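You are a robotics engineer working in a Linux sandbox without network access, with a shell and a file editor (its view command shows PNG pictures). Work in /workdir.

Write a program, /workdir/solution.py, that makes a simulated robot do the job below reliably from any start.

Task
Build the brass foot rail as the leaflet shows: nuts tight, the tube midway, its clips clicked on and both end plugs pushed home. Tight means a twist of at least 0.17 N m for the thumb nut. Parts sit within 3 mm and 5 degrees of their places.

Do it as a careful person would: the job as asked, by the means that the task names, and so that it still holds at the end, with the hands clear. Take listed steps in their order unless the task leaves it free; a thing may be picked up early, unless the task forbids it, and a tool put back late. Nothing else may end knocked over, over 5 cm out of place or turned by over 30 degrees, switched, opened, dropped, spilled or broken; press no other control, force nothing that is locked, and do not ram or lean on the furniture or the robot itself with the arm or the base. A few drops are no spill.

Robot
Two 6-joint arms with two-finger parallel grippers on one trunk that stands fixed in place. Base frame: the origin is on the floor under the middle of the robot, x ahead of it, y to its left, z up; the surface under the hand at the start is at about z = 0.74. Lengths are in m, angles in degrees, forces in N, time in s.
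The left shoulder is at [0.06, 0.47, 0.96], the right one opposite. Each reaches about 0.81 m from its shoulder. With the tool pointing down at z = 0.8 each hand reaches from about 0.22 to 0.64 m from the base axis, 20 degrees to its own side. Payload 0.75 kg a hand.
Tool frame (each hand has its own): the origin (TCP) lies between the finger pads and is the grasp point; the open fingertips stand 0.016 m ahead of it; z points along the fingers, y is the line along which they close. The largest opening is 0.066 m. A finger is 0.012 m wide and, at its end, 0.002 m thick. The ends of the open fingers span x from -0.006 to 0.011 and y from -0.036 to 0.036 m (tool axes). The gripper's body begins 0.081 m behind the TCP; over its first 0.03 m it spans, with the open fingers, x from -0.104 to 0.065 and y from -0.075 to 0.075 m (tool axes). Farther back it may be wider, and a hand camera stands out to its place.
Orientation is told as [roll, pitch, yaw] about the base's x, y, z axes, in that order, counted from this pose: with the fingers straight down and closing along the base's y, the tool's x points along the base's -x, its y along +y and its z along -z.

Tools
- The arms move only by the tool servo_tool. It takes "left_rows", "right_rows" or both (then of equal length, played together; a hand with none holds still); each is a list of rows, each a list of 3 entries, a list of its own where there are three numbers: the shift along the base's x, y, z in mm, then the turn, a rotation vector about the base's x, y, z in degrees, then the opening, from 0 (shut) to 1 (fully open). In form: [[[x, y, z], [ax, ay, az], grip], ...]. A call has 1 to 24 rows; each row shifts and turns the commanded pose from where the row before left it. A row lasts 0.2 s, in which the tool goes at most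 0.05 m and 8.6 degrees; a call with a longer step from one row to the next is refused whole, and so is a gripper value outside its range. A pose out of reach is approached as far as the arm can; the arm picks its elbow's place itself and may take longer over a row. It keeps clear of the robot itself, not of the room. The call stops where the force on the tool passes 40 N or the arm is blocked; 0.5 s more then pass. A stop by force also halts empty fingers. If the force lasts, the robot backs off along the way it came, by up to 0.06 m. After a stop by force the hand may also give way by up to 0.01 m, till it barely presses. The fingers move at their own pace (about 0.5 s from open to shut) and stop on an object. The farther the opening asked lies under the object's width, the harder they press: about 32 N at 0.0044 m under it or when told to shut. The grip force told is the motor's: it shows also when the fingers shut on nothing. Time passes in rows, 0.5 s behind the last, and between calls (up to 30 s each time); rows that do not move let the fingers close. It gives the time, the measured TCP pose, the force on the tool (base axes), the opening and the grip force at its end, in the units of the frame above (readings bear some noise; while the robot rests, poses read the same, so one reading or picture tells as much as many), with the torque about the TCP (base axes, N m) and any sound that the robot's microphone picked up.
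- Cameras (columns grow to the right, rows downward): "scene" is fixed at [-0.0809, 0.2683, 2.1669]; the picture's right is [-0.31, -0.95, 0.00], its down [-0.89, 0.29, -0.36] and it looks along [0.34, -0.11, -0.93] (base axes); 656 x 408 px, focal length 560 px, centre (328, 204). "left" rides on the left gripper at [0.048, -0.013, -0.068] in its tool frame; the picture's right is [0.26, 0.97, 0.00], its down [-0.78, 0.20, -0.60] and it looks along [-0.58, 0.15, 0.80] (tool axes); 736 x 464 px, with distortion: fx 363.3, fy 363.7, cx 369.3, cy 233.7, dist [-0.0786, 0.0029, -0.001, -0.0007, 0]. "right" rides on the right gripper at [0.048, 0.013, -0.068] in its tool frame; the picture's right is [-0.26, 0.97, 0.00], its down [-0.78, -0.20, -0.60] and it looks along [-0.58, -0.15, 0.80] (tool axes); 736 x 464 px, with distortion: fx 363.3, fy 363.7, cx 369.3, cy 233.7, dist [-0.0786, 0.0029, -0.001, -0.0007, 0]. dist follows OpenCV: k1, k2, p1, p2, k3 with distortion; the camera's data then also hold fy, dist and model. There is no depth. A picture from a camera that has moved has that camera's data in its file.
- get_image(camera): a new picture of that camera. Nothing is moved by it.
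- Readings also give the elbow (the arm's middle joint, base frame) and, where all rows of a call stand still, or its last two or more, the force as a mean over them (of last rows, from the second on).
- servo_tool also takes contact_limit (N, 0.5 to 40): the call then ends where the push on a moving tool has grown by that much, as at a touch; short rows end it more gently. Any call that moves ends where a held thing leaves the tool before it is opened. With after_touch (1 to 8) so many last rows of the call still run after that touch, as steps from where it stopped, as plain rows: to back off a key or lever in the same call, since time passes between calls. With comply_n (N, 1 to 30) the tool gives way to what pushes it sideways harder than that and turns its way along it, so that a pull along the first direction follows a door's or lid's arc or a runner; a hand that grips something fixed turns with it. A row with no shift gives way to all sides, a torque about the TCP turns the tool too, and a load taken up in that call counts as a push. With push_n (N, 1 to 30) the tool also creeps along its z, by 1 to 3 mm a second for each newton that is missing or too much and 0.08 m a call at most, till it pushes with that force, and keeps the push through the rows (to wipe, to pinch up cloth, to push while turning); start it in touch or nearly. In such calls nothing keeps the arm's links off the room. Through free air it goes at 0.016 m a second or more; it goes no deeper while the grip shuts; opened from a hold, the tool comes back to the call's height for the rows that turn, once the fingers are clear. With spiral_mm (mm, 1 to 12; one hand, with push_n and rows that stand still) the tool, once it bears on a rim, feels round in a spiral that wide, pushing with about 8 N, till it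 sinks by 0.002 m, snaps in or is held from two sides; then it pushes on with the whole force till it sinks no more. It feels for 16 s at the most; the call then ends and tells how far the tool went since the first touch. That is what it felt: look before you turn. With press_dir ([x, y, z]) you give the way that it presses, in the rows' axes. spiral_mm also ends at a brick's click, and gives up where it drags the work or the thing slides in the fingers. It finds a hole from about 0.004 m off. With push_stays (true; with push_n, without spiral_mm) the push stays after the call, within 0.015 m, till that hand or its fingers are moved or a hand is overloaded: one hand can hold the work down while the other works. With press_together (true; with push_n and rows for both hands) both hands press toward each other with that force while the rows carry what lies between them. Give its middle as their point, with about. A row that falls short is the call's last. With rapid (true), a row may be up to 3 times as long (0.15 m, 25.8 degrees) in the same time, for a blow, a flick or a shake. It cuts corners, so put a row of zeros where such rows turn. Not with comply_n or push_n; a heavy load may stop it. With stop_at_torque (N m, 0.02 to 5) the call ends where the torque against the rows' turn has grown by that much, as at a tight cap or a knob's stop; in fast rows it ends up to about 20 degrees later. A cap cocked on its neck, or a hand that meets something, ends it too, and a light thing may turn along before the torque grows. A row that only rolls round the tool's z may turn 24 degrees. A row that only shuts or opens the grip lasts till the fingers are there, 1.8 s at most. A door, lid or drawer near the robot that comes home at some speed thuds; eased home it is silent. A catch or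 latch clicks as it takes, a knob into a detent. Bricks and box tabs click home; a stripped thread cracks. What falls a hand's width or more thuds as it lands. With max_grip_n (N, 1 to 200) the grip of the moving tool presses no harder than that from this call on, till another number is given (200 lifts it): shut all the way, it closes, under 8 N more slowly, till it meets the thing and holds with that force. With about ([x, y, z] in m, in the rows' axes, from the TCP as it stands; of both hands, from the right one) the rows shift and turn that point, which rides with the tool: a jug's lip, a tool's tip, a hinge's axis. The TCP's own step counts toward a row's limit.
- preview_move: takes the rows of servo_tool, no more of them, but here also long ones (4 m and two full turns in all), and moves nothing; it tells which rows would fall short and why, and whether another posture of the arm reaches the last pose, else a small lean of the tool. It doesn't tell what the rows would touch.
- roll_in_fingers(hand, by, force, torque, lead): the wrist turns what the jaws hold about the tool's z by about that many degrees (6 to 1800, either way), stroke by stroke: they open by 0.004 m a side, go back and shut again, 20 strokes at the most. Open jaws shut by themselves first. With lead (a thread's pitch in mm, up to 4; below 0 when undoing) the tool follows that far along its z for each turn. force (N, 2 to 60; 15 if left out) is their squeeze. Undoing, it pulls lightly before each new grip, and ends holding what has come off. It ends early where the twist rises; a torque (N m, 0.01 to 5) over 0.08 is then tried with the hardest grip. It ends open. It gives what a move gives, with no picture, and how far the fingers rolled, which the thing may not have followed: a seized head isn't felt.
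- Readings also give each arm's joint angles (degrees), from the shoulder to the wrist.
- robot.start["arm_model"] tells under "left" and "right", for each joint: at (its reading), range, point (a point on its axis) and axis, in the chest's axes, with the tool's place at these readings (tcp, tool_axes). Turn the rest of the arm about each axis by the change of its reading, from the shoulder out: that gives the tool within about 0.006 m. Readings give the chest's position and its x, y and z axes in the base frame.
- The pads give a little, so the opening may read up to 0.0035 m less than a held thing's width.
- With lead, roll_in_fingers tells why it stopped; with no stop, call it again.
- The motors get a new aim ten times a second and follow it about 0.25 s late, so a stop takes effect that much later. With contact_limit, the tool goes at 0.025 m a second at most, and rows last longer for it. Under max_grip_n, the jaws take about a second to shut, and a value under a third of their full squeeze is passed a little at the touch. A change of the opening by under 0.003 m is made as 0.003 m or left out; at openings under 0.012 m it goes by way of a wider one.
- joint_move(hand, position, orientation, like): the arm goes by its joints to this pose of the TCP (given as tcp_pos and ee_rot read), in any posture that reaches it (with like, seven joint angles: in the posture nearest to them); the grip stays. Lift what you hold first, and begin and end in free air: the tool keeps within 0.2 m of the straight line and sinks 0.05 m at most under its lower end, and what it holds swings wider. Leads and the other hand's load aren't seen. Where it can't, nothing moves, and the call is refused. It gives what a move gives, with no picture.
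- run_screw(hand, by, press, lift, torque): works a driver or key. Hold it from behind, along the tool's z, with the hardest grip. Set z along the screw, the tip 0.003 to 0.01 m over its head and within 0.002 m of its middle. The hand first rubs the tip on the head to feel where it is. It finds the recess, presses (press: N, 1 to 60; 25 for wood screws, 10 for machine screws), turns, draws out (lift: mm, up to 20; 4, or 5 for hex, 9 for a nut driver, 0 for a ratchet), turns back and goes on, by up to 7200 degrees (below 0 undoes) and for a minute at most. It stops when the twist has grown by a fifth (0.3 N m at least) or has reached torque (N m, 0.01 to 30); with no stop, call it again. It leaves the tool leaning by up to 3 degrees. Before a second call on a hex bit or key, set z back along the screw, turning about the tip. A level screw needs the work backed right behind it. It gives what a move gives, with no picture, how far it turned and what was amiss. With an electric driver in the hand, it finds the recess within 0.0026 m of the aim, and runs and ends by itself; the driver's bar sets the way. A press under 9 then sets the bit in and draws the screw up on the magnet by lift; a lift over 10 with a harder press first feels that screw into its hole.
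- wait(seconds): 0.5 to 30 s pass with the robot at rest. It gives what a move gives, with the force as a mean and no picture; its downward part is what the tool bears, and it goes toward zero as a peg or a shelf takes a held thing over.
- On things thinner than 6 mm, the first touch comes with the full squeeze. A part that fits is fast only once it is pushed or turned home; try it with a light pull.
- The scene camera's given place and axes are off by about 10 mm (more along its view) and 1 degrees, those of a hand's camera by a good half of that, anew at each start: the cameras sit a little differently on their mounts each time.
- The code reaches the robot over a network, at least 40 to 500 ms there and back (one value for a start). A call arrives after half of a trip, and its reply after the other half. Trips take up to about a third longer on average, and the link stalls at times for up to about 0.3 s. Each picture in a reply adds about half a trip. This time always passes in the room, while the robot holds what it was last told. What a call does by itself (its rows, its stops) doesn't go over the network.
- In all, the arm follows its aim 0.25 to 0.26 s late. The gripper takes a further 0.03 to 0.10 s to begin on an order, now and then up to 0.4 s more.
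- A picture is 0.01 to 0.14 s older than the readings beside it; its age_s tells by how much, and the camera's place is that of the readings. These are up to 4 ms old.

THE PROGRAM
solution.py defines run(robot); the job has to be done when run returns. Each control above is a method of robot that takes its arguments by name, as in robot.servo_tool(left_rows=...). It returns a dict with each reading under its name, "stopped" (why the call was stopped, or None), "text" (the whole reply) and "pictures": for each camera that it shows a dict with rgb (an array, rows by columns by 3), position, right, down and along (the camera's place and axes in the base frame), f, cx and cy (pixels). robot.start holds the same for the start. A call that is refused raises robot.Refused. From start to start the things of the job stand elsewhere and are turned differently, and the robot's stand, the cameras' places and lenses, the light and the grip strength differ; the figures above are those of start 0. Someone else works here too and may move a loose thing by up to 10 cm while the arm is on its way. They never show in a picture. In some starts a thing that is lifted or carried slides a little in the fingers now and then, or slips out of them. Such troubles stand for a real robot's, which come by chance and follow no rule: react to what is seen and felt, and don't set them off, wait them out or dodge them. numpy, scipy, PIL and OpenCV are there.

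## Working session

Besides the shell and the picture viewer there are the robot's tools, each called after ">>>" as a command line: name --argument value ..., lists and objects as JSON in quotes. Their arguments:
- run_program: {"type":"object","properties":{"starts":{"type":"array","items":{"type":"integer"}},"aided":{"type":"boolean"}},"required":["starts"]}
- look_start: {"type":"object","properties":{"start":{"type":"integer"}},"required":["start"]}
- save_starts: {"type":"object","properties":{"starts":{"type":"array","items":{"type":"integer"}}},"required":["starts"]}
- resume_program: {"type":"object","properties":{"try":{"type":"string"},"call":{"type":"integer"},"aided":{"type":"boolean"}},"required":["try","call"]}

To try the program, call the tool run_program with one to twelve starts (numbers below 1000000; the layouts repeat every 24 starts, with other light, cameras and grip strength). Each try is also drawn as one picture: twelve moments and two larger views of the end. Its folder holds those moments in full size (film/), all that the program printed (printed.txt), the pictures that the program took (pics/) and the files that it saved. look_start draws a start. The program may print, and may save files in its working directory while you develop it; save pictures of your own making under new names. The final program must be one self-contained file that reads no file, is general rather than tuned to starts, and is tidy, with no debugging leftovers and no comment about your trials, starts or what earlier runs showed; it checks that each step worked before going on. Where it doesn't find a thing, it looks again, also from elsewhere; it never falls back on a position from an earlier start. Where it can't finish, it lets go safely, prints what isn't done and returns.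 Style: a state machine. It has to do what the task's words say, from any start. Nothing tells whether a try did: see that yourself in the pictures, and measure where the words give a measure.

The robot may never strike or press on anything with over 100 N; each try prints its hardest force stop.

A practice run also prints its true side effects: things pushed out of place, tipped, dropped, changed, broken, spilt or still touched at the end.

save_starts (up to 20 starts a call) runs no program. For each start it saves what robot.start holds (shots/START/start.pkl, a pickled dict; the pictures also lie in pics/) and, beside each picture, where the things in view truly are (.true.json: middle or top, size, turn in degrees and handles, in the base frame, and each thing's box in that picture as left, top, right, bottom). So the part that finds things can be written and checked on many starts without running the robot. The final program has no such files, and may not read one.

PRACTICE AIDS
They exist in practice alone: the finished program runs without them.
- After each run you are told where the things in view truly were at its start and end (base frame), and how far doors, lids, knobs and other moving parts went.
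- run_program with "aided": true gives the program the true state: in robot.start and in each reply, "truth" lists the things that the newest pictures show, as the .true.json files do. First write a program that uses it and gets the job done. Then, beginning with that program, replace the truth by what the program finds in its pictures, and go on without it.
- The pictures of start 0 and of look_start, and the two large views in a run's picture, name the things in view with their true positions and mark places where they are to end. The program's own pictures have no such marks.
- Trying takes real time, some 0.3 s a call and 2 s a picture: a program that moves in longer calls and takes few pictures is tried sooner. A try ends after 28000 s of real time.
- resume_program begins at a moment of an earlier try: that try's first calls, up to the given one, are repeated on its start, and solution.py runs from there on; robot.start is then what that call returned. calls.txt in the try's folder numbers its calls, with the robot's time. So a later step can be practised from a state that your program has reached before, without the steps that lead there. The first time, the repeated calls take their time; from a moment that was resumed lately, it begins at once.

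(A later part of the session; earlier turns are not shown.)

>>> run_program --starts '[20,21,22,23,17,9,1,7,13,11,6,12]' --aided true

```text
start 20: the program crashed; ended at 774 s after 398 calls; force stops 0; side effects: none; picture: runs/035_start20/film.png
truly, at the start (base frame, m): oak block middle [0.4, 0.551, 0.749], turned -145.0 degrees; rail bracket middle [0.294, -0.368, 0.766], turned -2.0 degrees; oak block middle [0.338, 0.373, 0.749], turned 27.0 degrees; rail bracket middle [0.56, -0.27, 0.766], turned -131.0 degrees; brass tube middle [0.33, 0.07, 0.771], turned -180.0 degrees; end plug middle [0.615, -0.079, 0.762], turned -85.0 degrees; end plug middle [0.456, -0.212, 0.762], turned -68.0 degrees; thumb nut middle [0.549, 0.339, 0.746], turned 5.0 degrees; thumb nut middle [0.43, 0.008, 0.746], turned 28.0 degrees; thumb nut middle [0.418, 0.123, 0.746], turned 82.0 degrees; thumb nut middle [0.664, -0.201, 0.746], turned 179.0 degrees; saddle clip middle [0.484, 0.392, 0.757], turned -123.0 degrees; saddle clip middle [0.474, 0.332, 0.757], turned -100.0 degrees; leaflet middle [0.728, 0.183, 0.873], turned -88.0 degrees
truly, at the end (base frame, m): oak block middle [0.51, -0.065, 0.771], turned -90.0 degrees; rail bracket middle [0.51, -0.066, 0.807], turned 90.0 degrees; oak block middle [0.51, 0.205, 0.771], turned -90.0 degrees; rail bracket middle [0.509, 0.206, 0.807], turned -90.0 degrees; brass tube middle [0.33, 0.07, 0.771], turned -180.0 degrees; end plug middle [0.515, -0.388, 0.762], turned 169.0 degrees; end plug middle [0.456, -0.212, 0.762], turned -68.0 degrees; thumb nut middle [0.562, 0.25, 0.768], turned 11.0 degrees; thumb nut middle [0.51, -0.115, 0.798], turned 106.0 degrees; thumb nut middle [0.51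, -0.015, 0.798], turned 4.0 degrees; thumb nut middle [0.51, 0.155, 0.798], turned -60.0 degrees; saddle clip middle [0.484, 0.392, 0.757], turned -123.0 degrees; saddle clip middle [0.474, 0.333, 0.757], turned -100.0 degrees; leaflet middle [0.728, 0.183, 0.873], turned -88.0 degrees
Traceback (most recent call last):
  File "solution.py", line 2667, in run
    try: _run(Rec(robot))
         ~~~~^^^^^^^^^^^^
  File "solution.py", line 2634, in run
    state=drive(job,state,until)
  File "solution.py", line 2584, in drive
    save_state(job,state); log(f'== {state} {job.place.kind+str(job.places.index(job.place)) if job.place else ""} call {job.rig.robot.n} clock {job.rig.reply["clock"]:.0f} cpu {time.process_time():.0f} n {len(job.rig.model.x)}')
                                                                ~~~~~~~~~~~~~~~~^^^^^^^^^^^
ValueError: <<run_path>.Place object at 0x7f3b23e90e20> is not in list

start 21: the program crashed; ended at 905 s after 524 calls; force stops 0; side effects: none; picture: runs/035_start21/film.png
truly, at the start (base frame, m): oak block middle [0.341, 0.434, 0.749], turned -100.0 degrees; rail bracket middle [0.308, -0.304, 0.766], turned -50.0 degrees; oak block middle [0.537, 0.351, 0.749], turned -167.0 degrees; rail bracket middle [0.517, -0.248, 0.766], turned -125.0 degrees; brass tube middle [0.33, 0.07, 0.771], turned 180.0 degrees; end plug middle [0.595, -0.051, 0.762], turned 148.0 degrees; end plug middle [0.666, -0.379, 0.762], turned 39.0 degrees; thumb nut middle [0.619, 0.048, 0.746], turned 165.0 degrees; thumb nut middle [0.388, 0.041, 0.746], turned -69.0 degrees; thumb nut middle [0.399, -0.047, 0.746], turned 94.0 degrees; thumb nut middle [0.275, 0.074, 0.746], turned -68.0 degrees; saddle clip middle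 [0.408, 0.166, 0.757], turned -40.0 degrees; saddle clip middle [0.545, 0.454, 0.757], turned -12.0 degrees; leaflet middle [0.76, 0.118, 0.873], turned -95.0 degrees
truly, at the end (base frame, m): oak block middle [0.51, -0.064, 0.771], turned -90.0 degrees; rail bracket middle [0.509, 0.206, 0.807], turned -90.0 degrees; oak block middle [0.511, 0.204, 0.771], turned 90.0 degrees; rail bracket middle [0.509, -0.066, 0.807], turned -90.0 degrees; brass tube middle [0.509, 0.069, 0.833], turned 0.0 degrees; end plug middle [0.433, -0.264, 0.762], turned -78.0 degrees; end plug middle [0.666, -0.379, 0.762], turned 39.0 degrees; thumb nut middle [0.51, 0.155, 0.798], turned -135.0 degrees; thumb nut middle [0.51, -0.015, 0.798], turned 66.0 degrees; saddle clip middle [0.325, 0.166, 0.752], turned -166.0 degrees; saddle clip middle [0.509, -0.066, 0.84], turned -90.0 degrees; leaflet middle [0.76, 0.118, 0.873], turned -95.0 degrees
Traceback (most recent call last):
  File "solution.py", line 2667, in run
    try: _run(Rec(robot))
         ~~~~^^^^^^^^^^^^
  File "solution.py", line 2634, in run
    state=drive(job,state,until)
  File "solution.py", line 2584, in drive
    save_state(job,state); log(f'== {state} {job.place.kind+str(job.places.index(job.place)) if job.place else ""} call {job.rig.robot.n} clock {job.rig.reply["clock"]:.0f} cpu {time.process_time():.0f} n {len(job.rig.model.x)}')
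                                                                ~~~~~~~~~~~~~~~~^^^^^^^^^^^
ValueError: <<run_path>.Place object at 0x7f67c638f980> is not in list

start 22: the program crashed; ended at 736 s after 417 calls; force stops 0; side effects: none; picture: runs/035_start22/film.png
truly, at the start (base frame, m): oak block middle [0.364, 0.398, 0.749], turned -99.0 degrees; rail bracket middle [0.417, -0.206, 0.766], turned -2.0 degrees; oak block middle [0.442, 0.532, 0.749], turned -15.0 degrees; rail bracket middle [0.591, -0.231, 0.766], turned -163.0 degrees; brass tube middle [0.33, 0.07, 0.771], turned -180.0 degrees; end plug middle [0.606, -0.058, 0.762], turned 32.0 degrees; end plug middle [0.576, -0.329, 0.762], turned 52.0 degrees; thumb nut middle [0.377, 0.251, 0.746], turned 175.0 degrees; thumb nut middle [0.273, 0.304, 0.746], turned 167.0 degrees; thumb nut middle [0.258, 0.187, 0.746], turned 45.0 degrees; thumb nut middle [0.402, 0.033, 0.746], turned -69.0 degrees; saddle clip middle [0.481, 0.366, 0.757], turned 69.0 degrees; saddle clip middle [0.57, 0.457, 0.757], turned -110.0 degrees; leaflet middle [0.787, 0.093, 0.873], turned -86.0 degrees
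truly, at the end (base frame, m): oak block middle [0.511, -0.064, 0.771], turned -90.0 degrees; rail bracket middle [0.509, -0.066, 0.807], turned 90.0 degrees; oak block middle [0.51, 0.204, 0.771], turned -90.0 degrees; rail bracket middle [0.51, 0.206, 0.807], turned 91.0 degrees; brass tube middle [0.33, 0.07, 0.771], turned -180.0 degrees; end plug middle [0.576, -0.329, 0.762], turned 52.0 degrees; thumb nut middle [0.51, -0.015, 0.798], turned -106.0 degrees; thumb nut middle [0.51, -0.115, 0.798], turned 80.0 degrees; thumb nut middle [0.51, 0.155, 0.798], turned -45.0 degrees; thumb nut middle [0.441, -0.068, 0.75], turned -90.0 degrees; saddle clip middle [0.481, 0.366, 0.757], turned 69.0 degrees; leaflet middle [0.787, 0.093, 0.873], turned -86.0 degrees
Traceback (most recent call last):
  File "solution.py", line 2667, in run
    try: _run(Rec(robot))
         ~~~~^^^^^^^^^^^^
  File "solution.py", line 2634, in run
    state=drive(job,state,until)
  File "solution.py", line 2584, in drive
    save_state(job,state); log(f'== {state} {job.place.kind+str(job.places.index(job.place)) if job.place else ""} call {job.rig.robot.n} clock {job.rig.reply["clock"]:.0f} cpu {time.process_time():.0f} n {len(job.rig.model.x)}')
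                                                                ~~~~~~~~~~~~~~~~^^^^^^^^^^^
ValueError: <<run_path>.Place object at 0x7f6059030d10> is not in list

start 23: the program crashed; ended at 630 s after 321 calls; force stops 0; side effects: none; picture: runs/035_start23/film.png
truly, at the start (base frame, m): oak block middle [0.342, 0.397, 0.749], turned -84.0 degrees; rail bracket middle [0.331, -0.26, 0.766], turned 4.0 degrees; oak block middle [0.685, 0.373, 0.749], turned 142.0 degrees; rail bracket middle [0.404, -0.099, 0.766], turned -94.0 degrees; brass tube middle [0.33, 0.07, 0.771], turned 180.0 degrees; end plug middle [0.564, -0.196, 0.762], turned -24.0 degrees; end plug middle [0.505, -0.346, 0.762], turned 138.0 degrees; thumb nut middle [0.273, 0.299, 0.746], turned 177.0 degrees; thumb nut middle [0.437, 0.287, 0.746], turned -110.0 degrees; thumb nut middle [0.277, 0.018, 0.746], turned -44.0 degrees; thumb nut middle [0.589, -0.019, 0.746], turned -104.0 degrees; saddle clip middle [0.499, 0.365, 0.757], turned -131.0 degrees; saddle clip middle [0.424, 0.45, 0.757], turned -105.0 degrees; leaflet middle [0.749, 0.056, 0.873], turned -85.0 degrees
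truly, at the end (base frame, m): oak block middle [0.51, 0.204, 0.771], turned -90.0 degrees; rail bracket middle [0.509, 0.205, 0.807], turned 90.0 degrees; oak block middle [0.51, -0.065, 0.771], turned 89.0 degrees; rail bracket middle [0.509, -0.066, 0.807], turned 90.0 degrees; brass tube middle [0.33, 0.07, 0.771], turned 180.0 degrees; end plug middle [0.564, -0.196, 0.762], turned -24.0 degrees; end plug middle [0.505, -0.346, 0.762], turned 138.0 degrees; thumb nut middle [0.273, 0.299, 0.746], turned 177.0 degrees; thumb nut middle [0.437, 0.287, 0.746], turned -110.0 degrees; thumb nut middle [0.277, 0.018, 0.746], turned -44.0 degrees; thumb nut middle [0.51, -0.115, 0.798], turned 150.0 degrees; saddle clip middle [0.499, 0.365, 0.757], turned -131.0 degrees; saddle clip middle [0.424, 0.45, 0.757], turned -105.0 degrees; leaflet middle [0.749, 0.056, 0.873], turned -85.0 degrees
Traceback (most recent call last):
  File "solution.py", line 2667, in run
    try: _run(Rec(robot))
         ~~~~^^^^^^^^^^^^
  File "solution.py", line 2634, in run
    state=drive(job,state,until)
  File "solution.py", line 2584, in drive
    save_state(job,state); log(f'== {state} {job.place.kind+str(job.places.index(job.place)) if job.place else ""} call {job.rig.robot.n} clock {job.rig.reply["clock"]:.0f} cpu {time.process_time():.0f} n {len(job.rig.model.x)}')
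                                                                ~~~~~~~~~~~~~~~~^^^^^^^^^^^
ValueError: <<run_path>.Place object at 0x7fb05f541350> is not in list

start 17: the program crashed; ended at 638 s after 310 calls; force stops 0; side effects: none; picture: runs/035_start17/film.png
truly, at the start (base frame, m): oak block middle [0.333, 0.488, 0.749], turned 113.0 degrees; rail bracket middle [0.318, -0.221, 0.766], turned 22.0 degrees; oak block middle [0.56, 0.376, 0.749], turned -56.0 degrees; rail bracket middle [0.47, -0.229, 0.766], turned 68.0 degrees; brass tube middle [0.33, 0.07, 0.771], turned 180.0 degrees; end plug middle [0.727, -0.176, 0.762], turned 83.0 degrees; end plug middle [0.559, -0.353, 0.762], turned 51.0 degrees; thumb nut middle [0.404, 0.113, 0.746], turned 177.0 degrees; thumb nut middle [0.379, 0.239, 0.746], turned 12.0 degrees; thumb nut middle [0.594, 0.181, 0.746], turned -70.0 degrees; thumb nut middle [0.616, -0.231, 0.746], turned 90.0 degrees; saddle clip middle [0.413, 0.169, 0.757], turned 78.0 degrees; saddle clip middle [0.432, 0.456, 0.757], turned -84.0 degrees
truly, at the end (base frame, m): oak block middle [0.51, -0.065, 0.771], turned 90.0 degrees; rail bracket middle [0.509, 0.206, 0.807], turned -90.0 degrees; oak block middle [0.509, 0.206, 0.771], turned 90.0 degrees; rail bracket middle [0.51, -0.065, 0.807], turned -90.0 degrees; brass tube middle [0.33, 0.07, 0.771], turned 180.0 degrees; end plug middle [0.727, -0.176, 0.762], turned 83.0 degrees; end plug middle [0.559, -0.353, 0.762], turned 51.0 degrees; thumb nut middle [0.51, -0.115, 0.798], turned -168.0 degrees; thumb nut middle [0.51, 0.155, 0.798], turned -110.0 degrees; thumb nut middle [0.51, -0.015, 0.798], turned 5.0 degrees; thumb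 nut middle [0.613, -0.221, 0.746], turned 96.0 degrees; saddle clip middle [0.413, 0.169, 0.757], turned 78.0 degrees; saddle clip middle [0.432, 0.456, 0.757], turned -84.0 degrees; leaflet middle [0.774, 0.123, 0.873], turned -98.0 degrees
Traceback (most recent call last):
  File "solution.py", line 2667, in run
    try: _run(Rec(robot))
         ~~~~^^^^^^^^^^^^
  File "solution.py", line 2634, in run
    state=drive(job,state,until)
  File "solution.py", line 2584, in drive
    save_state(job,state); log(f'== {state} {job.place.kind+str(job.places.index(job.place)) if job.place else ""} call {job.rig.robot.n} clock {job.rig.reply["clock"]:.0f} cpu {time.process_time():.0f} n {len(job.rig.model.x)}')
                                                                ~~~~~~~~~~~~~~~~^^^^^^^^^^^
ValueError: <<run_path>.Place object at 0x7fe497b04d10> is not in list

start 9: the program crashed; ended at 556 s after 321 calls; force stops 0; side effects: none; picture: runs/035_start9/film.png
truly, at the start (base frame, m): oak block middle [0.392, 0.429, 0.749], turned 0.0 degrees; rail bracket middle [0.635, -0.364, 0.766], turned 103.0 degrees; oak block middle [0.372, 0.273, 0.749], turned -91.0 degrees; rail bracket middle [0.306, -0.294, 0.766], turned 120.0 degrees; brass tube middle [0.28, 0.02, 0.771], turned 180.0 degrees; end plug middle [0.499, -0.29, 0.762], turned -101.0 degrees; end plug middle [0.315, -0.42, 0.762], turned -88.0 degrees; thumb nut middle [0.229, 0.016, 0.746], turned -89.0 degrees; thumb nut middle [0.333, -0.052, 0.746], turned 180.0 degrees; thumb nut middle [0.386, -0.043, 0.746], turned -55.0 degrees; thumb nut middle [0.527, -0.344, 0.746], turned -105.0 degrees; saddle clip middle [0.449, 0.285, 0.757], turned -25.0 degrees;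 saddle clip middle [0.562, 0.336, 0.757], turned 148.0 degrees; leaflet middle [0.689, 0.015, 0.873], turned -94.0 degrees
truly, at the end (base frame, m): oak block middle [0.46, -0.115, 0.771], turned 89.0 degrees; rail bracket middle [0.459, 0.156, 0.807], turned 90.0 degrees; oak block middle [0.459, 0.156, 0.771], turned -90.0 degrees; rail bracket middle [0.459, -0.116, 0.807], turned 90.0 degrees; brass tube middle [0.28, 0.02, 0.771], turned 180.0 degrees; end plug middle [0.499, -0.29, 0.762], turned -101.0 degrees; end plug middle [0.315, -0.42, 0.762], turned -88.0 degrees; thumb nut middle [0.384, 0.066, 0.746], turned -18.0 degrees; thumb nut middle [0.46, -0.065, 0.798], turned -13.0 degrees; thumb nut middle [0.46, 0.105, 0.792], turned -163.0 degrees; thumb nut middle [0.46, -0.165, 0.798], turned -1.0 degrees; saddle clip middle [0.449, 0.285, 0.757], turned -25.0 degrees; saddle clip middle [0.562, 0.336, 0.757], turned 148.0 degrees; leaflet middle [0.689, 0.015, 0.873], turned -94.0 degrees
Traceback (most recent call last):
  File "solution.py", line 2667, in run
    try: _run(Rec(robot))
         ~~~~^^^^^^^^^^^^
  File "solution.py", line 2634, in run
    state=drive(job,state,until)
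  File "solution.py", line 2584, in drive
    save_state(job,state); log(f'== {state} {job.place.kind+str(job.places.index(job.place)) if job.place else ""} call {job.rig.robot.n} clock {job.rig.reply["clock"]:.0f} cpu {time.process_time():.0f} n {len(job.rig.model.x)}')
                                                                ~~~~~~~~~~~~~~~~^^^^^^^^^^^
ValueError: <<run_path>.Place object at 0x7f4f25ec0d10> is not in list

start 1: the program crashed; ended at 589 s after 298 calls; force stops 0; side effects: none; picture: runs/035_start1/film.png
truly, at the start (base frame, m): oak block middle [0.303, 0.236, 0.749], turned -103.0 degrees; rail bracket middle [0.385, -0.436, 0.766], turned -131.0 degrees; oak block middle [0.68, 0.263, 0.749], turned 65.0 degrees; rail bracket middle [0.591, -0.26, 0.766], turned 92.0 degrees; brass tube middle [0.33, -0.13, 0.771], turned 180.0 degrees; end plug middle [0.695, -0.419, 0.762], turned -55.0 degrees; end plug middle [0.589, -0.46, 0.762], turned 131.0 degrees; thumb nut middle [0.272, -0.131, 0.746], turned 173.0 degrees; thumb nut middle [0.434, -0.025, 0.746], turned 12.0 degrees; thumb nut middle [0.385, -0.303, 0.746], turned 61.0 degrees; thumb nut middle [0.39, -0.021, 0.746], turned -111.0 degrees; saddle clip middle [0.396, 0.189, 0.757], turned -173.0 degrees; saddle clip middle [0.419, 0.272, 0.757], turned 134.0 degrees
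truly, at the end (base frame, m): oak block middle [0.51, -0.265, 0.771], turned -90.0 degrees; rail bracket middle [0.51, -0.266, 0.807], turned -90.0 degrees; oak block middle [0.509, 0.005, 0.771], turned -90.0 degrees; rail bracket middle [0.509, 0.006, 0.807], turned 90.0 degrees; brass tube middle [0.33, -0.13, 0.771], turned 180.0 degrees; end plug middle [0.695, -0.419, 0.762], turned -55.0 degrees; end plug middle [0.589, -0.46, 0.762], turned 131.0 degrees; thumb nut middle [0.51, -0.215, 0.798], turned -167.0 degrees; thumb nut middle [0.51, -0.045, 0.798], turned 62.0 degrees; thumb nut middle [0.51, -0.315, 0.798], turned 31.0 degrees; thumb nut middle [0.39, -0.021, 0.746], turned -111.0 degrees; saddle clip middle [0.396, 0.189, 0.757], turned -173.0 degrees; saddle clip middle [0.419, 0.272, 0.757], turned 134.0 degrees; leaflet middle [0.75, -0.065, 0.873], turned -93.0 degrees
Traceback (most recent call last):
  File "solution.py", line 2667, in run
    try: _run(Rec(robot))
         ~~~~^^^^^^^^^^^^
  File "solution.py", line 2634, in run
    state=drive(job,state,until)
  File "solution.py", line 2584, in drive
    save_state(job,state); log(f'== {state} {job.place.kind+str(job.places.index(job.place)) if job.place else ""} call {job.rig.robot.n} clock {job.rig.reply["clock"]:.0f} cpu {time.process_time():.0f} n {len(job.rig.model.x)}')
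                                                                ~~~~~~~~~~~~~~~~^^^^^^^^^^^
ValueError: <<run_path>.Place object at 0x7fb5e32a8d10> is not in list

start 7: the program crashed; ended at 643 s after 376 calls; force stops 0; side effects: none; picture: runs/035_start7/film.png
truly, at the start (base frame, m): oak block middle [0.344, 0.322, 0.749], turned 17.0 degrees; rail bracket middle [0.358, -0.424, 0.766], turned -93.0 degrees; oak block middle [0.497, 0.287, 0.749], turned -73.0 degrees; rail bracket middle [0.482, -0.407, 0.766], turned -71.0 degrees; brass tube middle [0.38, -0.08, 0.771], turned 180.0 degrees; end plug middle [0.639, -0.433, 0.762], turned -84.0 degrees; end plug middle [0.566, -0.543, 0.762], turned -17.0 degrees; thumb nut middle [0.441, -0.274, 0.746], turned 74.0 degrees; thumb nut middle [0.437, -0.03, 0.746], turned -112.0 degrees; thumb nut middle [0.584, -0.376, 0.746], turned -65.0 degrees; thumb nut middle [0.317, -0.307, 0.746], turned -101.0 degrees; saddle clip middle [0.693, 0.229, 0.757], turned -139.0 degrees; saddle clip middle [0.73, 0.344, 0.757], turned 14.0 degrees
truly, at the end (base frame, m): oak block middle [0.56, 0.056, 0.771], turned -90.0 degrees; rail bracket middle [0.559, -0.216, 0.807], turned 90.0 degrees; oak block middle [0.56, -0.216, 0.771], turned -89.0 degrees; rail bracket middle [0.559, 0.056, 0.807], turned 90.0 degrees; brass tube middle [0.38, -0.08, 0.771], turned -180.0 degrees; end plug middle [0.639, -0.433, 0.762], turned -84.0 degrees; end plug middle [0.566, -0.543, 0.762], turned -17.0 degrees; thumb nut middle [0.56, -0.165, 0.798], turned -121.0 degrees; thumb nut middle [0.56, 0.005, 0.798], turned -147.0 degrees; thumb nut middle [0.56, -0.265, 0.798], turned -19.0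 degrees; thumb nut middle [0.403, -0.264, 0.75], turned -85.0 degrees; saddle clip middle [0.693, 0.229, 0.757], turned -139.0 degrees; saddle clip middle [0.73, 0.344, 0.757], turned 14.0 degrees
Traceback (most recent call last):
  File "solution.py", line 2667, in run
    try: _run(Rec(robot))
         ~~~~^^^^^^^^^^^^
  File "solution.py", line 2634, in run
    state=drive(job,state,until)
  File "solution.py", line 2584, in drive
    save_state(job,state); log(f'== {state} {job.place.kind+str(job.places.index(job.place)) if job.place else ""} call {job.rig.robot.n} clock {job.rig.reply["clock"]:.0f} cpu {time.process_time():.0f} n {len(job.rig.model.x)}')
                                                                ~~~~~~~~~~~~~~~~^^^^^^^^^^^
ValueError: <<run_path>.Place object at 0x7f1ca5d1cd10> is not in list

start 13: the program crashed; ended at 863 s after 479 calls; force stops 0; side effects: none; picture: runs/035_start13/film.png
truly, at the start (base frame, m): oak block middle [0.394, 0.399, 0.749], turned -105.0 degrees; rail bracket middle [0.287, -0.16, 0.766], turned 75.0 degrees; oak block middle [0.607, 0.463, 0.749], turned -96.0 degrees; rail bracket middle [0.404, -0.24, 0.766], turned -111.0 degrees; brass tube middle [0.38, 0.07, 0.771], turned 180.0 degrees; end plug middle [0.67, -0.22, 0.762], turned -180.0 degrees; end plug middle [0.525, -0.303, 0.762], turned -93.0 degrees; thumb nut middle [0.314, 0.055, 0.746], turned 94.0 degrees; thumb nut middle [0.447, -0.054, 0.746], turned -41.0 degrees; thumb nut middle [0.642, -0.147, 0.746], turned -23.0 degrees; thumb nut middle [0.434, 0.153, 0.746], turned -124.0 degrees; saddle clip middle [0.313, 0.314, 0.757], turned 153.0 degrees; saddle clip middle [0.475, 0.553, 0.757], turned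 4.0 degrees; leaflet middle [0.772, 0.154, 0.873], turned -96.0 degrees
truly, at the end (base frame, m): oak block middle [0.559, 0.205, 0.771], turned 90.0 degrees; rail bracket middle [0.559, 0.206, 0.807], turned -90.0 degrees; oak block middle [0.56, -0.065, 0.771], turned 91.0 degrees; rail bracket middle [0.559, -0.066, 0.807], turned -90.0 degrees; brass tube middle [0.38, 0.07, 0.771], turned 180.0 degrees; end plug middle [0.67, -0.22, 0.762], turned -180.0 degrees; end plug middle [0.525, -0.303, 0.762], turned -92.0 degrees; thumb nut middle [0.493, 0.101, 0.75], turned 91.0 degrees; thumb nut middle [0.56, -0.115, 0.798], turned 50.0 degrees; thumb nut middle [0.45, -0.264, 0.746], turned 175.0 degrees; thumb nut middle [0.56, -0.015, 0.798], turned -72.0 degrees; saddle clip middle [0.313, 0.314, 0.757], turned 153.0 degrees; saddle clip middle [0.475, 0.553, 0.757], turned 4.0 degrees
Traceback (most recent call last):
  File "solution.py", line 2667, in run
    try: _run(Rec(robot))
         ~~~~^^^^^^^^^^^^
  File "solution.py", line 2634, in run
    state=drive(job,state,until)
  File "solution.py", line 2584, in drive
    save_state(job,state); log(f'== {state} {job.place.kind+str(job.places.index(job.place)) if job.place else ""} call {job.rig.robot.n} clock {job.rig.reply["clock"]:.0f} cpu {time.process_time():.0f} n {len(job.rig.model.x)}')
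                                                                ~~~~~~~~~~~~~~~~^^^^^^^^^^^
ValueError: <<run_path>.Place object at 0x7fb905704380> is not in list

start 11: the program ran to its end; ended at 324 s after 170 calls; force stops 0; side effects: none; picture: runs/035_start11/film.png
truly, at the start (base frame, m): oak block middle [0.383, 0.501, 0.749], turned -93.0 degrees; rail bracket middle [0.341, -0.193, 0.766], turned -91.0 degrees; oak block middle [0.641, 0.528, 0.749], turned -153.0 degrees; rail bracket middle [0.444, -0.299, 0.766], turned -91.0 degrees; brass tube middle [0.33, 0.12, 0.771], turned -180.0 degrees; end plug middle [0.642, -0.101, 0.762], turned -43.0 degrees; end plug middle [0.538, -0.199, 0.762], turned 5.0 degrees; thumb nut middle [0.28, 0.248, 0.746], turned 128.0 degrees; thumb nut middle [0.438, 0.186, 0.746], turned 58.0 degrees; thumb nut middle [0.379, 0.116, 0.746], turned -93.0 degrees; thumb nut middle [0.604, 0.087, 0.746], turned -15.0 degrees; saddle clip middle [0.488, 0.371, 0.757], turned 110.0 degrees; saddle clip middle [0.412, 0.35, 0.757], turned 140.0 degrees; leaflet middle [0.755, 0.162, 0.873], turned -89.0 degrees
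truly, at the end (base frame, m): oak block middle [0.509, -0.014, 0.771], turned -90.0 degrees; rail bracket middle [0.343, -0.192, 0.766], turned -91.0 degrees; oak block middle [0.509, 0.256, 0.771], turned 90.0 degrees; rail bracket middle [0.509, -0.014, 0.807], turned 90.0 degrees; brass tube middle [0.33, 0.12, 0.771], turned -180.0 degrees; end plug middle [0.642, -0.101, 0.762], turned -43.0 degrees; end plug middle [0.538, -0.199, 0.762], turned 5.0 degrees; thumb nut middle [0.28, 0.248, 0.746], turned 128.0 degrees; thumb nut middle [0.438, 0.186, 0.746], turned 58.0 degrees; thumb nut middle [0.379, 0.116, 0.746], turned -93.0 degrees; thumb nut middle [0.604, 0.087, 0.746], turned -15.0 degrees; saddle clip middle [0.489, 0.37, 0.757], turned 109.0 degrees; saddle clip middle [0.412, 0.35, 0.757], turned 140.0 degrees

start 6: the program crashed; ended at 727 s after 357 calls; force stops 0; side effects: none; picture: runs/035_start6/film.png
truly, at the start (base frame, m): oak block middle [0.41, 0.335, 0.749], turned -20.0 degrees; rail bracket middle [0.354, -0.374, 0.766], turned 58.0 degrees; oak block middle [0.448, 0.455, 0.749], turned 157.0 degrees; rail bracket middle [0.523, -0.268, 0.766], turned 13.0 degrees; brass tube middle [0.38, 0.02, 0.771], turned -180.0 degrees; end plug middle [0.641, -0.272, 0.762], turned -34.0 degrees; end plug middle [0.465, -0.414, 0.762], turned -134.0 degrees; thumb nut middle [0.457, -0.058, 0.746], turned -54.0 degrees; thumb nut middle [0.33, 0.158, 0.746], turned 42.0 degrees; thumb nut middle [0.476, -0.19, 0.746], turned 163.0 degrees; thumb nut middle [0.627, -0.081, 0.746], turned 146.0 degrees; saddle clip middle [0.526, 0.293, 0.757], turned -169.0 degrees; saddle clip middle [0.599, 0.391,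 0.757], turned -176.0 degrees
truly, at the end (base frame, m): oak block middle [0.559, 0.156, 0.771], turned -90.0 degrees; rail bracket middle [0.559, 0.156, 0.807], turned 90.0 degrees; oak block middle [0.56, -0.116, 0.771], turned 90.0 degrees; rail bracket middle [0.559, -0.116, 0.807], turned -90.0 degrees; brass tube middle [0.38, 0.02, 0.771], turned -180.0 degrees; end plug middle [0.641, -0.272, 0.762], turned -34.0 degrees; thumb nut middle [0.56, -0.165, 0.798], turned 65.0 degrees; thumb nut middle [0.56, 0.105, 0.798], turned 55.0 degrees; thumb nut middle [0.56, -0.065, 0.798], turned -163.0 degrees; thumb nut middle [0.663, -0.143, 0.746], turned 127.0 degrees; saddle clip middle [0.526, 0.293, 0.757], turned -169.0 degrees; saddle clip middle [0.599, 0.391, 0.757], turned -176.0 degrees; leaflet middle [0.821, 0.077, 0.873], turned -94.0 degrees
Traceback (most recent call last):
  File "solution.py", line 2667, in run
    try: _run(Rec(robot))
         ~~~~^^^^^^^^^^^^
  File "solution.py", line 2634, in run
    state=drive(job,state,until)
  File "solution.py", line 2584, in drive
    save_state(job,state); log(f'== {state} {job.place.kind+str(job.places.index(job.place)) if job.place else ""} call {job.rig.robot.n} clock {job.rig.reply["clock"]:.0f} cpu {time.process_time():.0f} n {len(job.rig.model.x)}')
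                                                                ~~~~~~~~~~~~~~~~^^^^^^^^^^^
ValueError: <<run_path>.Place object at 0x7f784391cd10> is not in list

start 12: the program crashed; ended at 573 s after 302 calls; force stops 0; side effects: none; picture: runs/035_start12/film.png
truly, at the start (base frame, m): oak block middle [0.312, 0.19, 0.749], turned -89.0 degrees; rail bracket middle [0.306, -0.464, 0.766], turned 127.0 degrees; oak block middle [0.446, 0.226, 0.749], turned 144.0 degrees; rail bracket middle [0.441, -0.478, 0.766], turned 85.0 degrees; brass tube middle [0.33, -0.13, 0.771], turned 180.0 degrees; end plug middle [0.592, -0.325, 0.762], turned 11.0 degrees; end plug middle [0.614, -0.454, 0.762], turned -18.0 degrees; thumb nut middle [0.423, -0.301, 0.746], turned -135.0 degrees; thumb nut middle [0.274, 0.05, 0.746], turned 93.0 degrees; thumb nut middle [0.254, -0.005, 0.746], turned -102.0 degrees; thumb nut middle [0.265, -0.195, 0.746], turned -116.0 degrees; saddle clip middle [0.72, 0.235, 0.757], turned 158.0 degrees; saddle clip middle [0.567, 0.237, 0.757], turned -26.0 degrees; leaflet middle [0.743, -0.05, 0.873], turned -90.0 degrees
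truly, at the end (base frame, m): oak block middle [0.509, -0.265, 0.771], turned 90.0 degrees; rail bracket middle [0.51, 0.004, 0.807], turned 90.0 degrees; oak block middle [0.51, 0.006, 0.771], turned -90.0 degrees; rail bracket middle [0.51, -0.266, 0.807], turned 90.0 degrees; brass tube middle [0.33, -0.13, 0.771], turned 180.0 degrees; end plug middle [0.592, -0.325, 0.762], turned 11.0 degrees; end plug middle [0.614, -0.454, 0.762], turned -18.0 degrees; thumb nut middle [0.376, -0.26, 0.746], turned -131.0 degrees; thumb nut middle [0.51, -0.215, 0.798], turned 3.0 degrees; thumb nut middle [0.51, -0.315, 0.798], turned -134.0 degrees; saddle clip middle [0.72, 0.235, 0.757], turned 158.0 degrees; saddle clip middle [0.567, 0.237, 0.757], turned -26.0 degrees; leaflet middle [0.743, -0.05, 0.873], turned -90.0 degrees
Traceback (most recent call last):
  File "solution.py", line 2667, in run
    try: _run(Rec(robot))
         ~~~~^^^^^^^^^^^^
  File "solution.py", line 2634, in run
    state=drive(job,state,until)
  File "solution.py", line 2584, in drive
    save_state(job,state); log(f'== {state} {job.place.kind+str(job.places.index(job.place)) if job.place else ""} call {job.rig.robot.n} clock {job.rig.reply["clock"]:.0f} cpu {time.process_time():.0f} n {len(job.rig.model.x)}')
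                                                                ~~~~~~~~~~~~~~~~^^^^^^^^^^^
ValueError: <<run_path>.Place object at 0x7f7fd5ac0c00> is not in list
```

```bash
cd /workdir; sed -i 's/{job.place.kind+str(job.places.index(job.place)) if job.place else ""}/{job.place.kind+str(job.places.index(job.place)) if job.place in job.places else ""}/' dev/aided.py; for s in 20 21 22 23 17 9; do echo "--- $s"; grep -E "^DROP|^SKIP|FLIPPED|^[a-z_]+: |^leg nut|  new nut|^placed" runs/035_start$s/log.txt | awk '/nut/{f=1} f' | cut -c1-190 | head -34; done
```

```text
--- 20
  new nut 0.83 [427.41 120.92 740.  ] [-0.  0.  1.] [([0.418, 0.123, 0.746], 82.0, 0, [0.74, 0.752])]
  new nut 0.77 [440.13   5.32 740.  ] [ 0. -0.  1.] [([0.43, 0.008, 0.746], 28.0, 0, [0.74, 0.752])]
  new nut 0.69 [557.91 338.9  740.  ] [-0. -0.  1.] [([0.549, 0.339, 0.746], 5.0, 0, [0.74, 0.752])]
  new nut 0.8 [ 671.25 -206.14  740.  ] [-0. -0.  1.] [([0.664, -0.201, 0.746], 179.0, 0, [0.74, 0.752])]
DROP block after 0.047 at [-0.08  0.51  0.07] None
fetch: the block slipped out of the fingers
DROP block after 0.246 at [-0.06  0.22  0.13] None
insert: the block slipped out of the fingers
DROP bracket after 0.036 at [ 0.05 -0.34  0.06] None
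fetch: the bracket slipped out of the fingers
DROP bracket after 0.154 at [ 0.04 -0.34  0.18] thud
fetch: the bracket slipped out of the fingers
leg nut [0.44 0.01 0.74] right -12 22 0.2 None
DROP nut after 0.143 at [-0.07 -0.08  0.13] None
insert: the nut slipped out of the fingers
  new nut 0.8 [447.84 -12.22 740.  ] [0. 0. 1.] [([0.441, -0.01, 0.746], 21.0, 0, [0.74, 0.752])]
leg nut [ 0.45 -0.01  0.74] right 12 22 0.7 None
placed nut [([0.51, -0.115, 0.798], 106.0, 0, [0.792, 0.804])]
leg nut [0.56 0.34 0.74] left -24 22 1.2 None
DROP nut after 0.211 at [0.04 0.18 0.13] None
insert: the nut slipped out of the fingers
  new nut 0.67 [569.29 246.69 772.61] [ 0.1   0.55 -0.83] [([0.562, 0.25, 0.768], 11.0, 0, [0.762, 0.774])]
leg nut [0.43 0.12 0.74] left 33 22 1.5 None
placed nut [([0.51, -0.015, 0.798], 4.0, 0, [0.792, 0.804])]
leg nut [0.57 0.25 0.77] left -33 22 3.0 None
fetch: the hand has no room at the nut
leg nut [ 0.67 -0.21  0.74] right 33 22 4.1 [ 0.26 -0.03  0.74]
DROP nut after 0.115 at [ 0.14 -0.27  0.11] None
fetch: the nut slipped out of the fingers
  new nut 0.5 [ 674.98 -200.26  747.6 ] [ 0.02  1.   -0.03] [([0.668, -0.202, 0.746], -180.0, 0, [0.74, 0.752])]
leg nut [ 0.67 -0.2   0.75] right 0 12 7.6 [ 0.48 -0.3   0.75]
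fetch: the fingers missed the nut
  new nut 0.48 [ 669.2  -203.76  749.29] [-0.02  0.99  0.15] [([0.668, -0.201, 0.746], 180.0, 0, [0.74, 0.752])]
leg nut [ 0.67 -0.2   0.75] right -12 12 7.6 [ 0.48 -0.3   0.75]
--- 21
  new nut 0.8 [388.8  39.7 740. ] [0. 0. 1.] [([0.388, 0.041, 0.746], -69.0, 0, [0.74, 0.752])]
  new nut 0.8 [400.88 -48.11 740.  ] [ 0. -0.  1.] [([0.399, -0.047, 0.746], 94.0, 0, [0.74, 0.752])]
  new nut 0.8 [620.43  48.43 740.  ] [ 0. -0.  1.] [([0.619, 0.048, 0.746], 165.0, 0, [0.74, 0.752])]
  new nut 0.72 [276.34  73.19 740.  ] [-0.  0.  1.] [([0.275, 0.074, 0.746], -68.0, 0, [0.74, 0.752])]
DROP block after 0.079 at [-0.16  0.41  0.09] None
insert: the block slipped out of the fingers
DROP block after 0.194 at [0.01 0.17 0.13] None
insert: the block slipped out of the fingers
DROP bracket after 0.247 at [-0.09 -0.27  0.14] None
insert: the bracket slipped out of the fingers
DROP bracket after 0.079 at [-0.1  -0.28  0.11] None
fetch: the bracket slipped out of the fingers
leg nut [ 0.4  -0.05  0.74] right -12 22 0.2 None
DROP nut after 0.164 at [-0.06 -0.15  0.14] thud
insert: the nut slipped out of the fingers
  new nut 0.69 [445.22 -72.74 740.  ] [0. 0. 1.] [([0.443, -0.073, 0.746], 107.0, 0, [0.74, 0.752])]
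leg nut [0.39 0.04 0.74] right -24 22 1.0 None
placed nut [([0.51, -0.115, 0.798], -157.0, 0, [0.792, 0.804])]
leg nut [ 0.45 -0.07  0.74] right -24 22 3.0 None
DROP nut after 0.142 at [-0.06 -0.13  0.14] None
insert: the nut slipped out of the fingers
  new nut 0.72 [388.58 -68.22 740.  ] [0. 0. 1.] [([0.387, -0.068, 0.746], 101.0, 0, [0.74, 0.752])]
leg nut [0.28 0.07 0.74] left -24 22 3.1 None
placed nut [([0.51, -0.015, 0.798], 66.0, 0, [0.792, 0.804])]
leg nut [0.62 0.05 0.74] left -40 22 4.0 None
DROP nut after 0.037 at [ 0.1  -0.01  0.04] None
fetch: the nut slipped out of the fingers
  new nut 0.75 [623.19  53.24 740.  ] [-0.  0.  1.] [([0.621, 0.053, 0.746], 165.0, 0, [0.74, 0.752])]
leg nut [0.62 0.05 0.74] left 40 22 4.2 None
placed nut [([0.51, 0.155, 0.798], -135.0, 0, [0.792, 0.804])]
leg nut [ 0.39 -0.07  0.74] left -24 22 4.6 None
DROP nut after 0.114 at [-0.13 -0.12  0.11] None
insert: the nut slipped out of the fingers
  new nut 0.72 [383.89 -57.17 740.  ] [0. 0. 1.] [([0.382, -0.057, 0.746], 102.0, 0, [0.74, 0.752])]
--- 22
  new nut 0.85 [405.83  36.22 740.  ] [-0. -0.  1.] [([0.402, 0.033, 0.746], -69.0, 0, [0.74, 0.752])]
  new nut 0.79 [381.43 253.51 740.  ] [-0.  0.  1.] [([0.377, 0.251, 0.746], 175.0, 0, [0.74, 0.752])]
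  new nut 0.75 [276.13 305.01 740.  ] [0. 0. 1.] [([0.273, 0.304, 0.746], 167.0, 0, [0.74, 0.752])]
  new nut 0.82 [260.94 187.97 740.  ] [-0. -0.  1.] [([0.258, 0.187, 0.746], 45.0, 0, [0.74, 0.752])]
DROP block after 0.079 at [-0.03  0.45  0.09] None
insert: the block slipped out of the fingers
insert: the block can't be made out in the fingers
DROP block after 0.084 at [-0.05  0.44  0.08] None
insert: the block slipped out of the fingers
DROP bracket after 0.137 at [-0.07 -0.24  0.13] None
insert: the bracket slipped out of the fingers
DROP bracket after 0.114 at [ 0.07 -0.31  0.14] None
fetch: the bracket slipped out of the fingers
leg nut [0.41 0.04 0.74] right -12 22 0.2 None
DROP nut after 0.233 at [-0.04 -0.12  0.14] thud
insert: the nut slipped out of the fingers
  new nut 0.78 [472.87 -35.94 760.01] [0. 0. 1.] [([0.468, -0.039, 0.768], -77.0, 0, [0.762, 0.774])]
leg nut [ 0.44 -0.06  0.76] right 12 22 0.4 None
fetch: the fingers missed the nut
  new nut 0.41 [441.51 -67.59 750.42] [-0.    1.    0.05] [([0.441, -0.068, 0.75], -90.0, 90, [0.737, 0.764])]
leg nut [0.28 0.31 0.74] left 12 22 3.5 [0.27 0.03 0.74]
leg nut [0.27 0.03 0.74] right 0 22 0.4 None
placed nut [([0.51, -0.115, 0.798], 80.0, 0, [0.792, 0.804])]
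leg nut [0.38 0.25 0.74] left -24 22 1.2 None
DROP nut after 0.103 at [-0.12  0.16  0.09] None
insert: the nut slipped out of the fingers
  new nut 0.81 [395.   245.31 740.  ] [0. 0. 1.] [([0.392, 0.243, 0.746], -179.0, 0, [0.74, 0.752])]
leg nut [0.39 0.25 0.74] left -33 22 1.4 None
placed nut [([0.51, -0.015, 0.798], -106.0, 0, [0.792, 0.804])]
leg nut [0.26 0.19 0.74] left 0 22 0.1 None
DROP nut after 0.086 at [-0.26  0.12  0.09] None
insert: the nut slipped out of the fingers
  new nut 0.83 [260.29 189.82 740.  ] [0. 0. 1.] [([0.257, 0.188, 0.746], 45.0, 0, [0.74, 0.752])]
  new nut 0.57 [493.62 158.08 795.94] [-0.    1.    0.04] []
--- 23
  new nut 0.72 [441.81 293.64 740.  ] [0. 0. 1.] [([0.437, 0.287, 0.746], -110.0, 0, [0.74, 0.752])]
  new nut 0.73 [593.1  -15.18 740.  ] [0. 0. 1.] [([0.589, -0.019, 0.746], -104.0, 0, [0.74, 0.752])]
  new nut 0.6 [277.65 302.59 740.  ] [-0.  0.  1.] [([0.273, 0.299, 0.746], 177.0, 0, [0.74, 0.752])]
  new nut 0.75 [282.98  19.94 740.  ] [0. 0. 1.] [([0.277, 0.018, 0.746], -44.0, 0, [0.74, 0.752])]
fetch: the block is not where it was
DROP block after 0.099 at [-0.16  0.36  0.09] None
insert: the block slipped out of the fingers
DROP block after 0.042 at [-0.16  0.32  0.06] None
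fetch: the block slipped out of the fingers
DROP bracket after 0.094 at [-0.08 -0.16  0.11] None
insert: the bracket slipped out of the fingers
DROP bracket after 0.118 at [-0.17 -0.31  0.12] None
fetch: the bracket slipped out of the fingers
leg nut [ 0.47 -0.24  0.74] right -12 22 0.1 None
DROP nut after 0.25 at [-0.   -0.19  0.08] None
insert: the arm was stopped (the held thing left the tool)
recover: the nut slipped out of the fingers
  new nut 0.76 [ 515.68 -110.9   794.71] [ 0.02 -0.01  1.  ] [([0.51, -0.115, 0.798], 168.0, 0, [0.792, 0.804])]
leg nut [ 0.52 -0.11  0.79] right 12 22 0.4 None
fetch: the nut slipped out of the fingers
  new nut 0.59 [ 522.22 -108.26  796.27] [0.56 0.28 0.78] [([0.51, -0.115, 0.798], 169.0, 0, [0.792, 0.804])]
leg nut [ 0.52 -0.11  0.8 ] right 24 22 1.0 None
fetch: the nut slipped out of the fingers
  new nut 0.54 [ 513.43 -114.41  812.06] [-0.25  0.67 -0.7 ] [([0.51, -0.115, 0.798], 154.0, 0, [0.792, 0.804])]
leg nut [ 0.51 -0.11  0.81] right -24 22 0.9 None
fetch: the nut slipped out of the fingers
  new nut 0.6 [ 520.83 -109.    804.42] [0.09 0.78 0.62] [([0.51, -0.115, 0.798], 148.0, 0, [0.792, 0.804])]
leg nut [ 0.52 -0.11  0.8 ] right 33 22 1.2 None
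fetch: the nut slipped out of the fingers
SKIP nut [([0.273, 0.299, 0.746], 177.0, 0, [0.74, 0.752]), ([0.437, 0.287, 0.746], -110.0, 0, [0.74, 0.752]), ([0.277, 0.018, 0.746], -44.0, 0, [0.74, 0.752]), ([0.51, -0.115, 0.798], 150.0
--- 17
  new nut 0.79 [610.93 179.32 740.  ] [-0.  0.  1.] [([0.594, 0.181, 0.746], -70.0, 0, [0.74, 0.752])]
  new nut 0.8 [419.78 112.92 740.  ] [0. 0. 1.] [([0.404, 0.113, 0.746], 177.0, 0, [0.74, 0.752])]
  new nut 0.76 [390.23 237.56 740.  ] [0. 0. 1.] [([0.379, 0.239, 0.746], 12.0, 0, [0.74, 0.752])]
  new nut 0.68 [ 625.57 -233.43  740.  ] [-0. -0.  1.] [([0.616, -0.231, 0.746], 90.0, 0, [0.74, 0.752])]
DROP block after 0.047 at [-0.21  0.46  0.06] None
fetch: the block slipped out of the fingers
DROP block after 0.197 at [0.01 0.19 0.12] None
insert: the block slipped out of the fingers
DROP bracket after 0.084 at [-0.05 -0.3   0.11] None
insert: the bracket slipped out of the fingers
DROP bracket after 0.128 at [-0.2  -0.25  0.12] None
fetch: the bracket slipped out of the fingers
leg nut [ 0.63 -0.23  0.74] right -12 22 0.2 None
DROP nut after 0.094 at [ 0.09 -0.28  0.07] None
insert: the nut slipped out of the fingers
  new nut 0.48 [ 615.75 -225.1   750.65] [ 0.    1.   -0.05] [([0.613, -0.221, 0.746], 96.0, 0, [0.74, 0.752])]
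leg nut [0.41 0.11 0.74] right 33 22 2.3 None
placed nut [([0.51, -0.115, 0.798], -168.0, 0, [0.792, 0.804])]
leg nut [0.52 0.48 0.74] left -24 22 1.1 None
DROP nut after 0.044 at [-0.01  0.41  0.06] None
fetch: the nut slipped out of the fingers
  new nut 0.83 [520.19 480.41 740.  ] [-0.  0.  1.] [([0.509, 0.483, 0.746], -55.0, 0, [0.74, 0.752])]
leg nut [0.52 0.48 0.74] left 33 22 1.3 None
placed nut []
leg nut [0.39 0.24 0.74] left 0 22 0.0 None
DROP nut after 0.112 at [-0.14  0.18  0.12] thud
insert: the nut slipped out of the fingers
  new nut 0.79 [375.78 257.46 740.  ] [0. 0. 1.] [([0.365, 0.259, 0.746], 12.0, 0, [0.74, 0.752])]
leg nut [0.38 0.26 0.74] left 12 22 0.7 None
placed nut []
leg nut [ 0.62 -0.22  0.75] right 33 22 8.3 [ 0.26 -0.03  0.74]
fetch: the hand does not get to where it is sent
fetch: no nut can be picked up
fetch: no nut can be picked up
--- 9
  new nut 0.65 [331.48 -58.13 740.  ] [0. 0. 1.] [([0.333, -0.052, 0.746], 180.0, 0, [0.74, 0.752]), ([0.386, -0.043, 0.746], -55.0, 0, [0.74, 0.752])]
  new nut 0.75 [385.16 -51.88 740.  ] [ 0. -0.  1.] [([0.333, -0.052, 0.746], 180.0, 0, [0.74, 0.752]), ([0.386, -0.043, 0.746], -55.0, 0, [0.74, 0.752])]
  new nut 0.79 [ 523.1  -355.02  740.  ] [0. 0. 1.] [([0.527, -0.344, 0.746], -105.0, 0, [0.74, 0.752])]
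  new nut 0.53 [229.46  10.27 740.  ] [ 0. -0.  1.] [([0.229, 0.016, 0.746], -89.0, 0, [0.74, 0.752])]
DROP block after 0.119 at [-0.02  0.42  0.14] None
insert: the block slipped out of the fingers
DROP block after 0.05 at [-0.09  0.26  0.06] None
fetch: the block slipped out of the fingers
DROP bracket after 0.221 at [-0.04 -0.19  0.12] None
insert: the bracket slipped out of the fingers
DROP bracket after 0.045 at [ 0.18 -0.37  0.07] None
fetch: the bracket slipped out of the fingers
leg nut [ 0.33 -0.06  0.74] right 0 22 0.0 None
DROP nut after 0.225 at [-0.05 -0.12  0.14] thud
insert: the nut slipped out of the fingers
  new nut 0.72 [ 416.67 -129.5   765.65] [ 0.4  -0.    0.92] [([0.414, -0.12, 0.768], -142.0, 0, [0.762, 0.774])]
leg nut [ 0.52 -0.36  0.74] right 12 22 0.2 None
placed nut [([0.46, -0.165, 0.798], -1.0, 0, [0.792, 0.804])]
leg nut [ 0.39 -0.05  0.74] right -12 22 0.2 None
DROP nut after 0.211 at [-0.   -0.07  0.08] None
insert: the nut slipped out of the fingers
  new nut 0.68 [ 469.65 -100.82  785.41] [ 0. -0.  1.] [([0.414, -0.12, 0.768], -142.0, 0, [0.762, 0.774]), ([0.469, -0.091, 0.792], -14.0, 180, [0.786, 0.798])]
  new nut 0.52 [426.55 -68.34 771.93] [ 0.01  1.   -0.04] [([0.414, -0.12, 0.768], -142.0, 0, [0.762, 0.774]), ([0.421, -0.058, 0.772], -90.0, 90, [0.759, 0.786])]
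leg nut [ 0.41 -0.13  0.76] right 12 22 1.7 None
  new nut 0.55 [415.63 -66.44 772.82] [-0.02  1.    0.05] [([0.414, -0.12, 0.768], -142.0, 0, [0.762, 0.774]), ([0.421, -0.058, 0.772], -90.0, 90, [0.759, 0.786])]
placed nut [([0.46, -0.065, 0.798], -13.0, 0, [0.792, 0.804])]
leg nut [0.23 0.01 0.74] left -12 22 0.4 None
DROP nut after 0.245 at [-0.07  0.06  0.11] thud
insert: the nut slipped out of the fingers
leg nut [ 0.42 -0.07  0.77] left 46 22 3.7 None
placed nut []
fetch: no nut can be picked up
fetch: no nut can be picked up
fetch: no nut can be picked up
```

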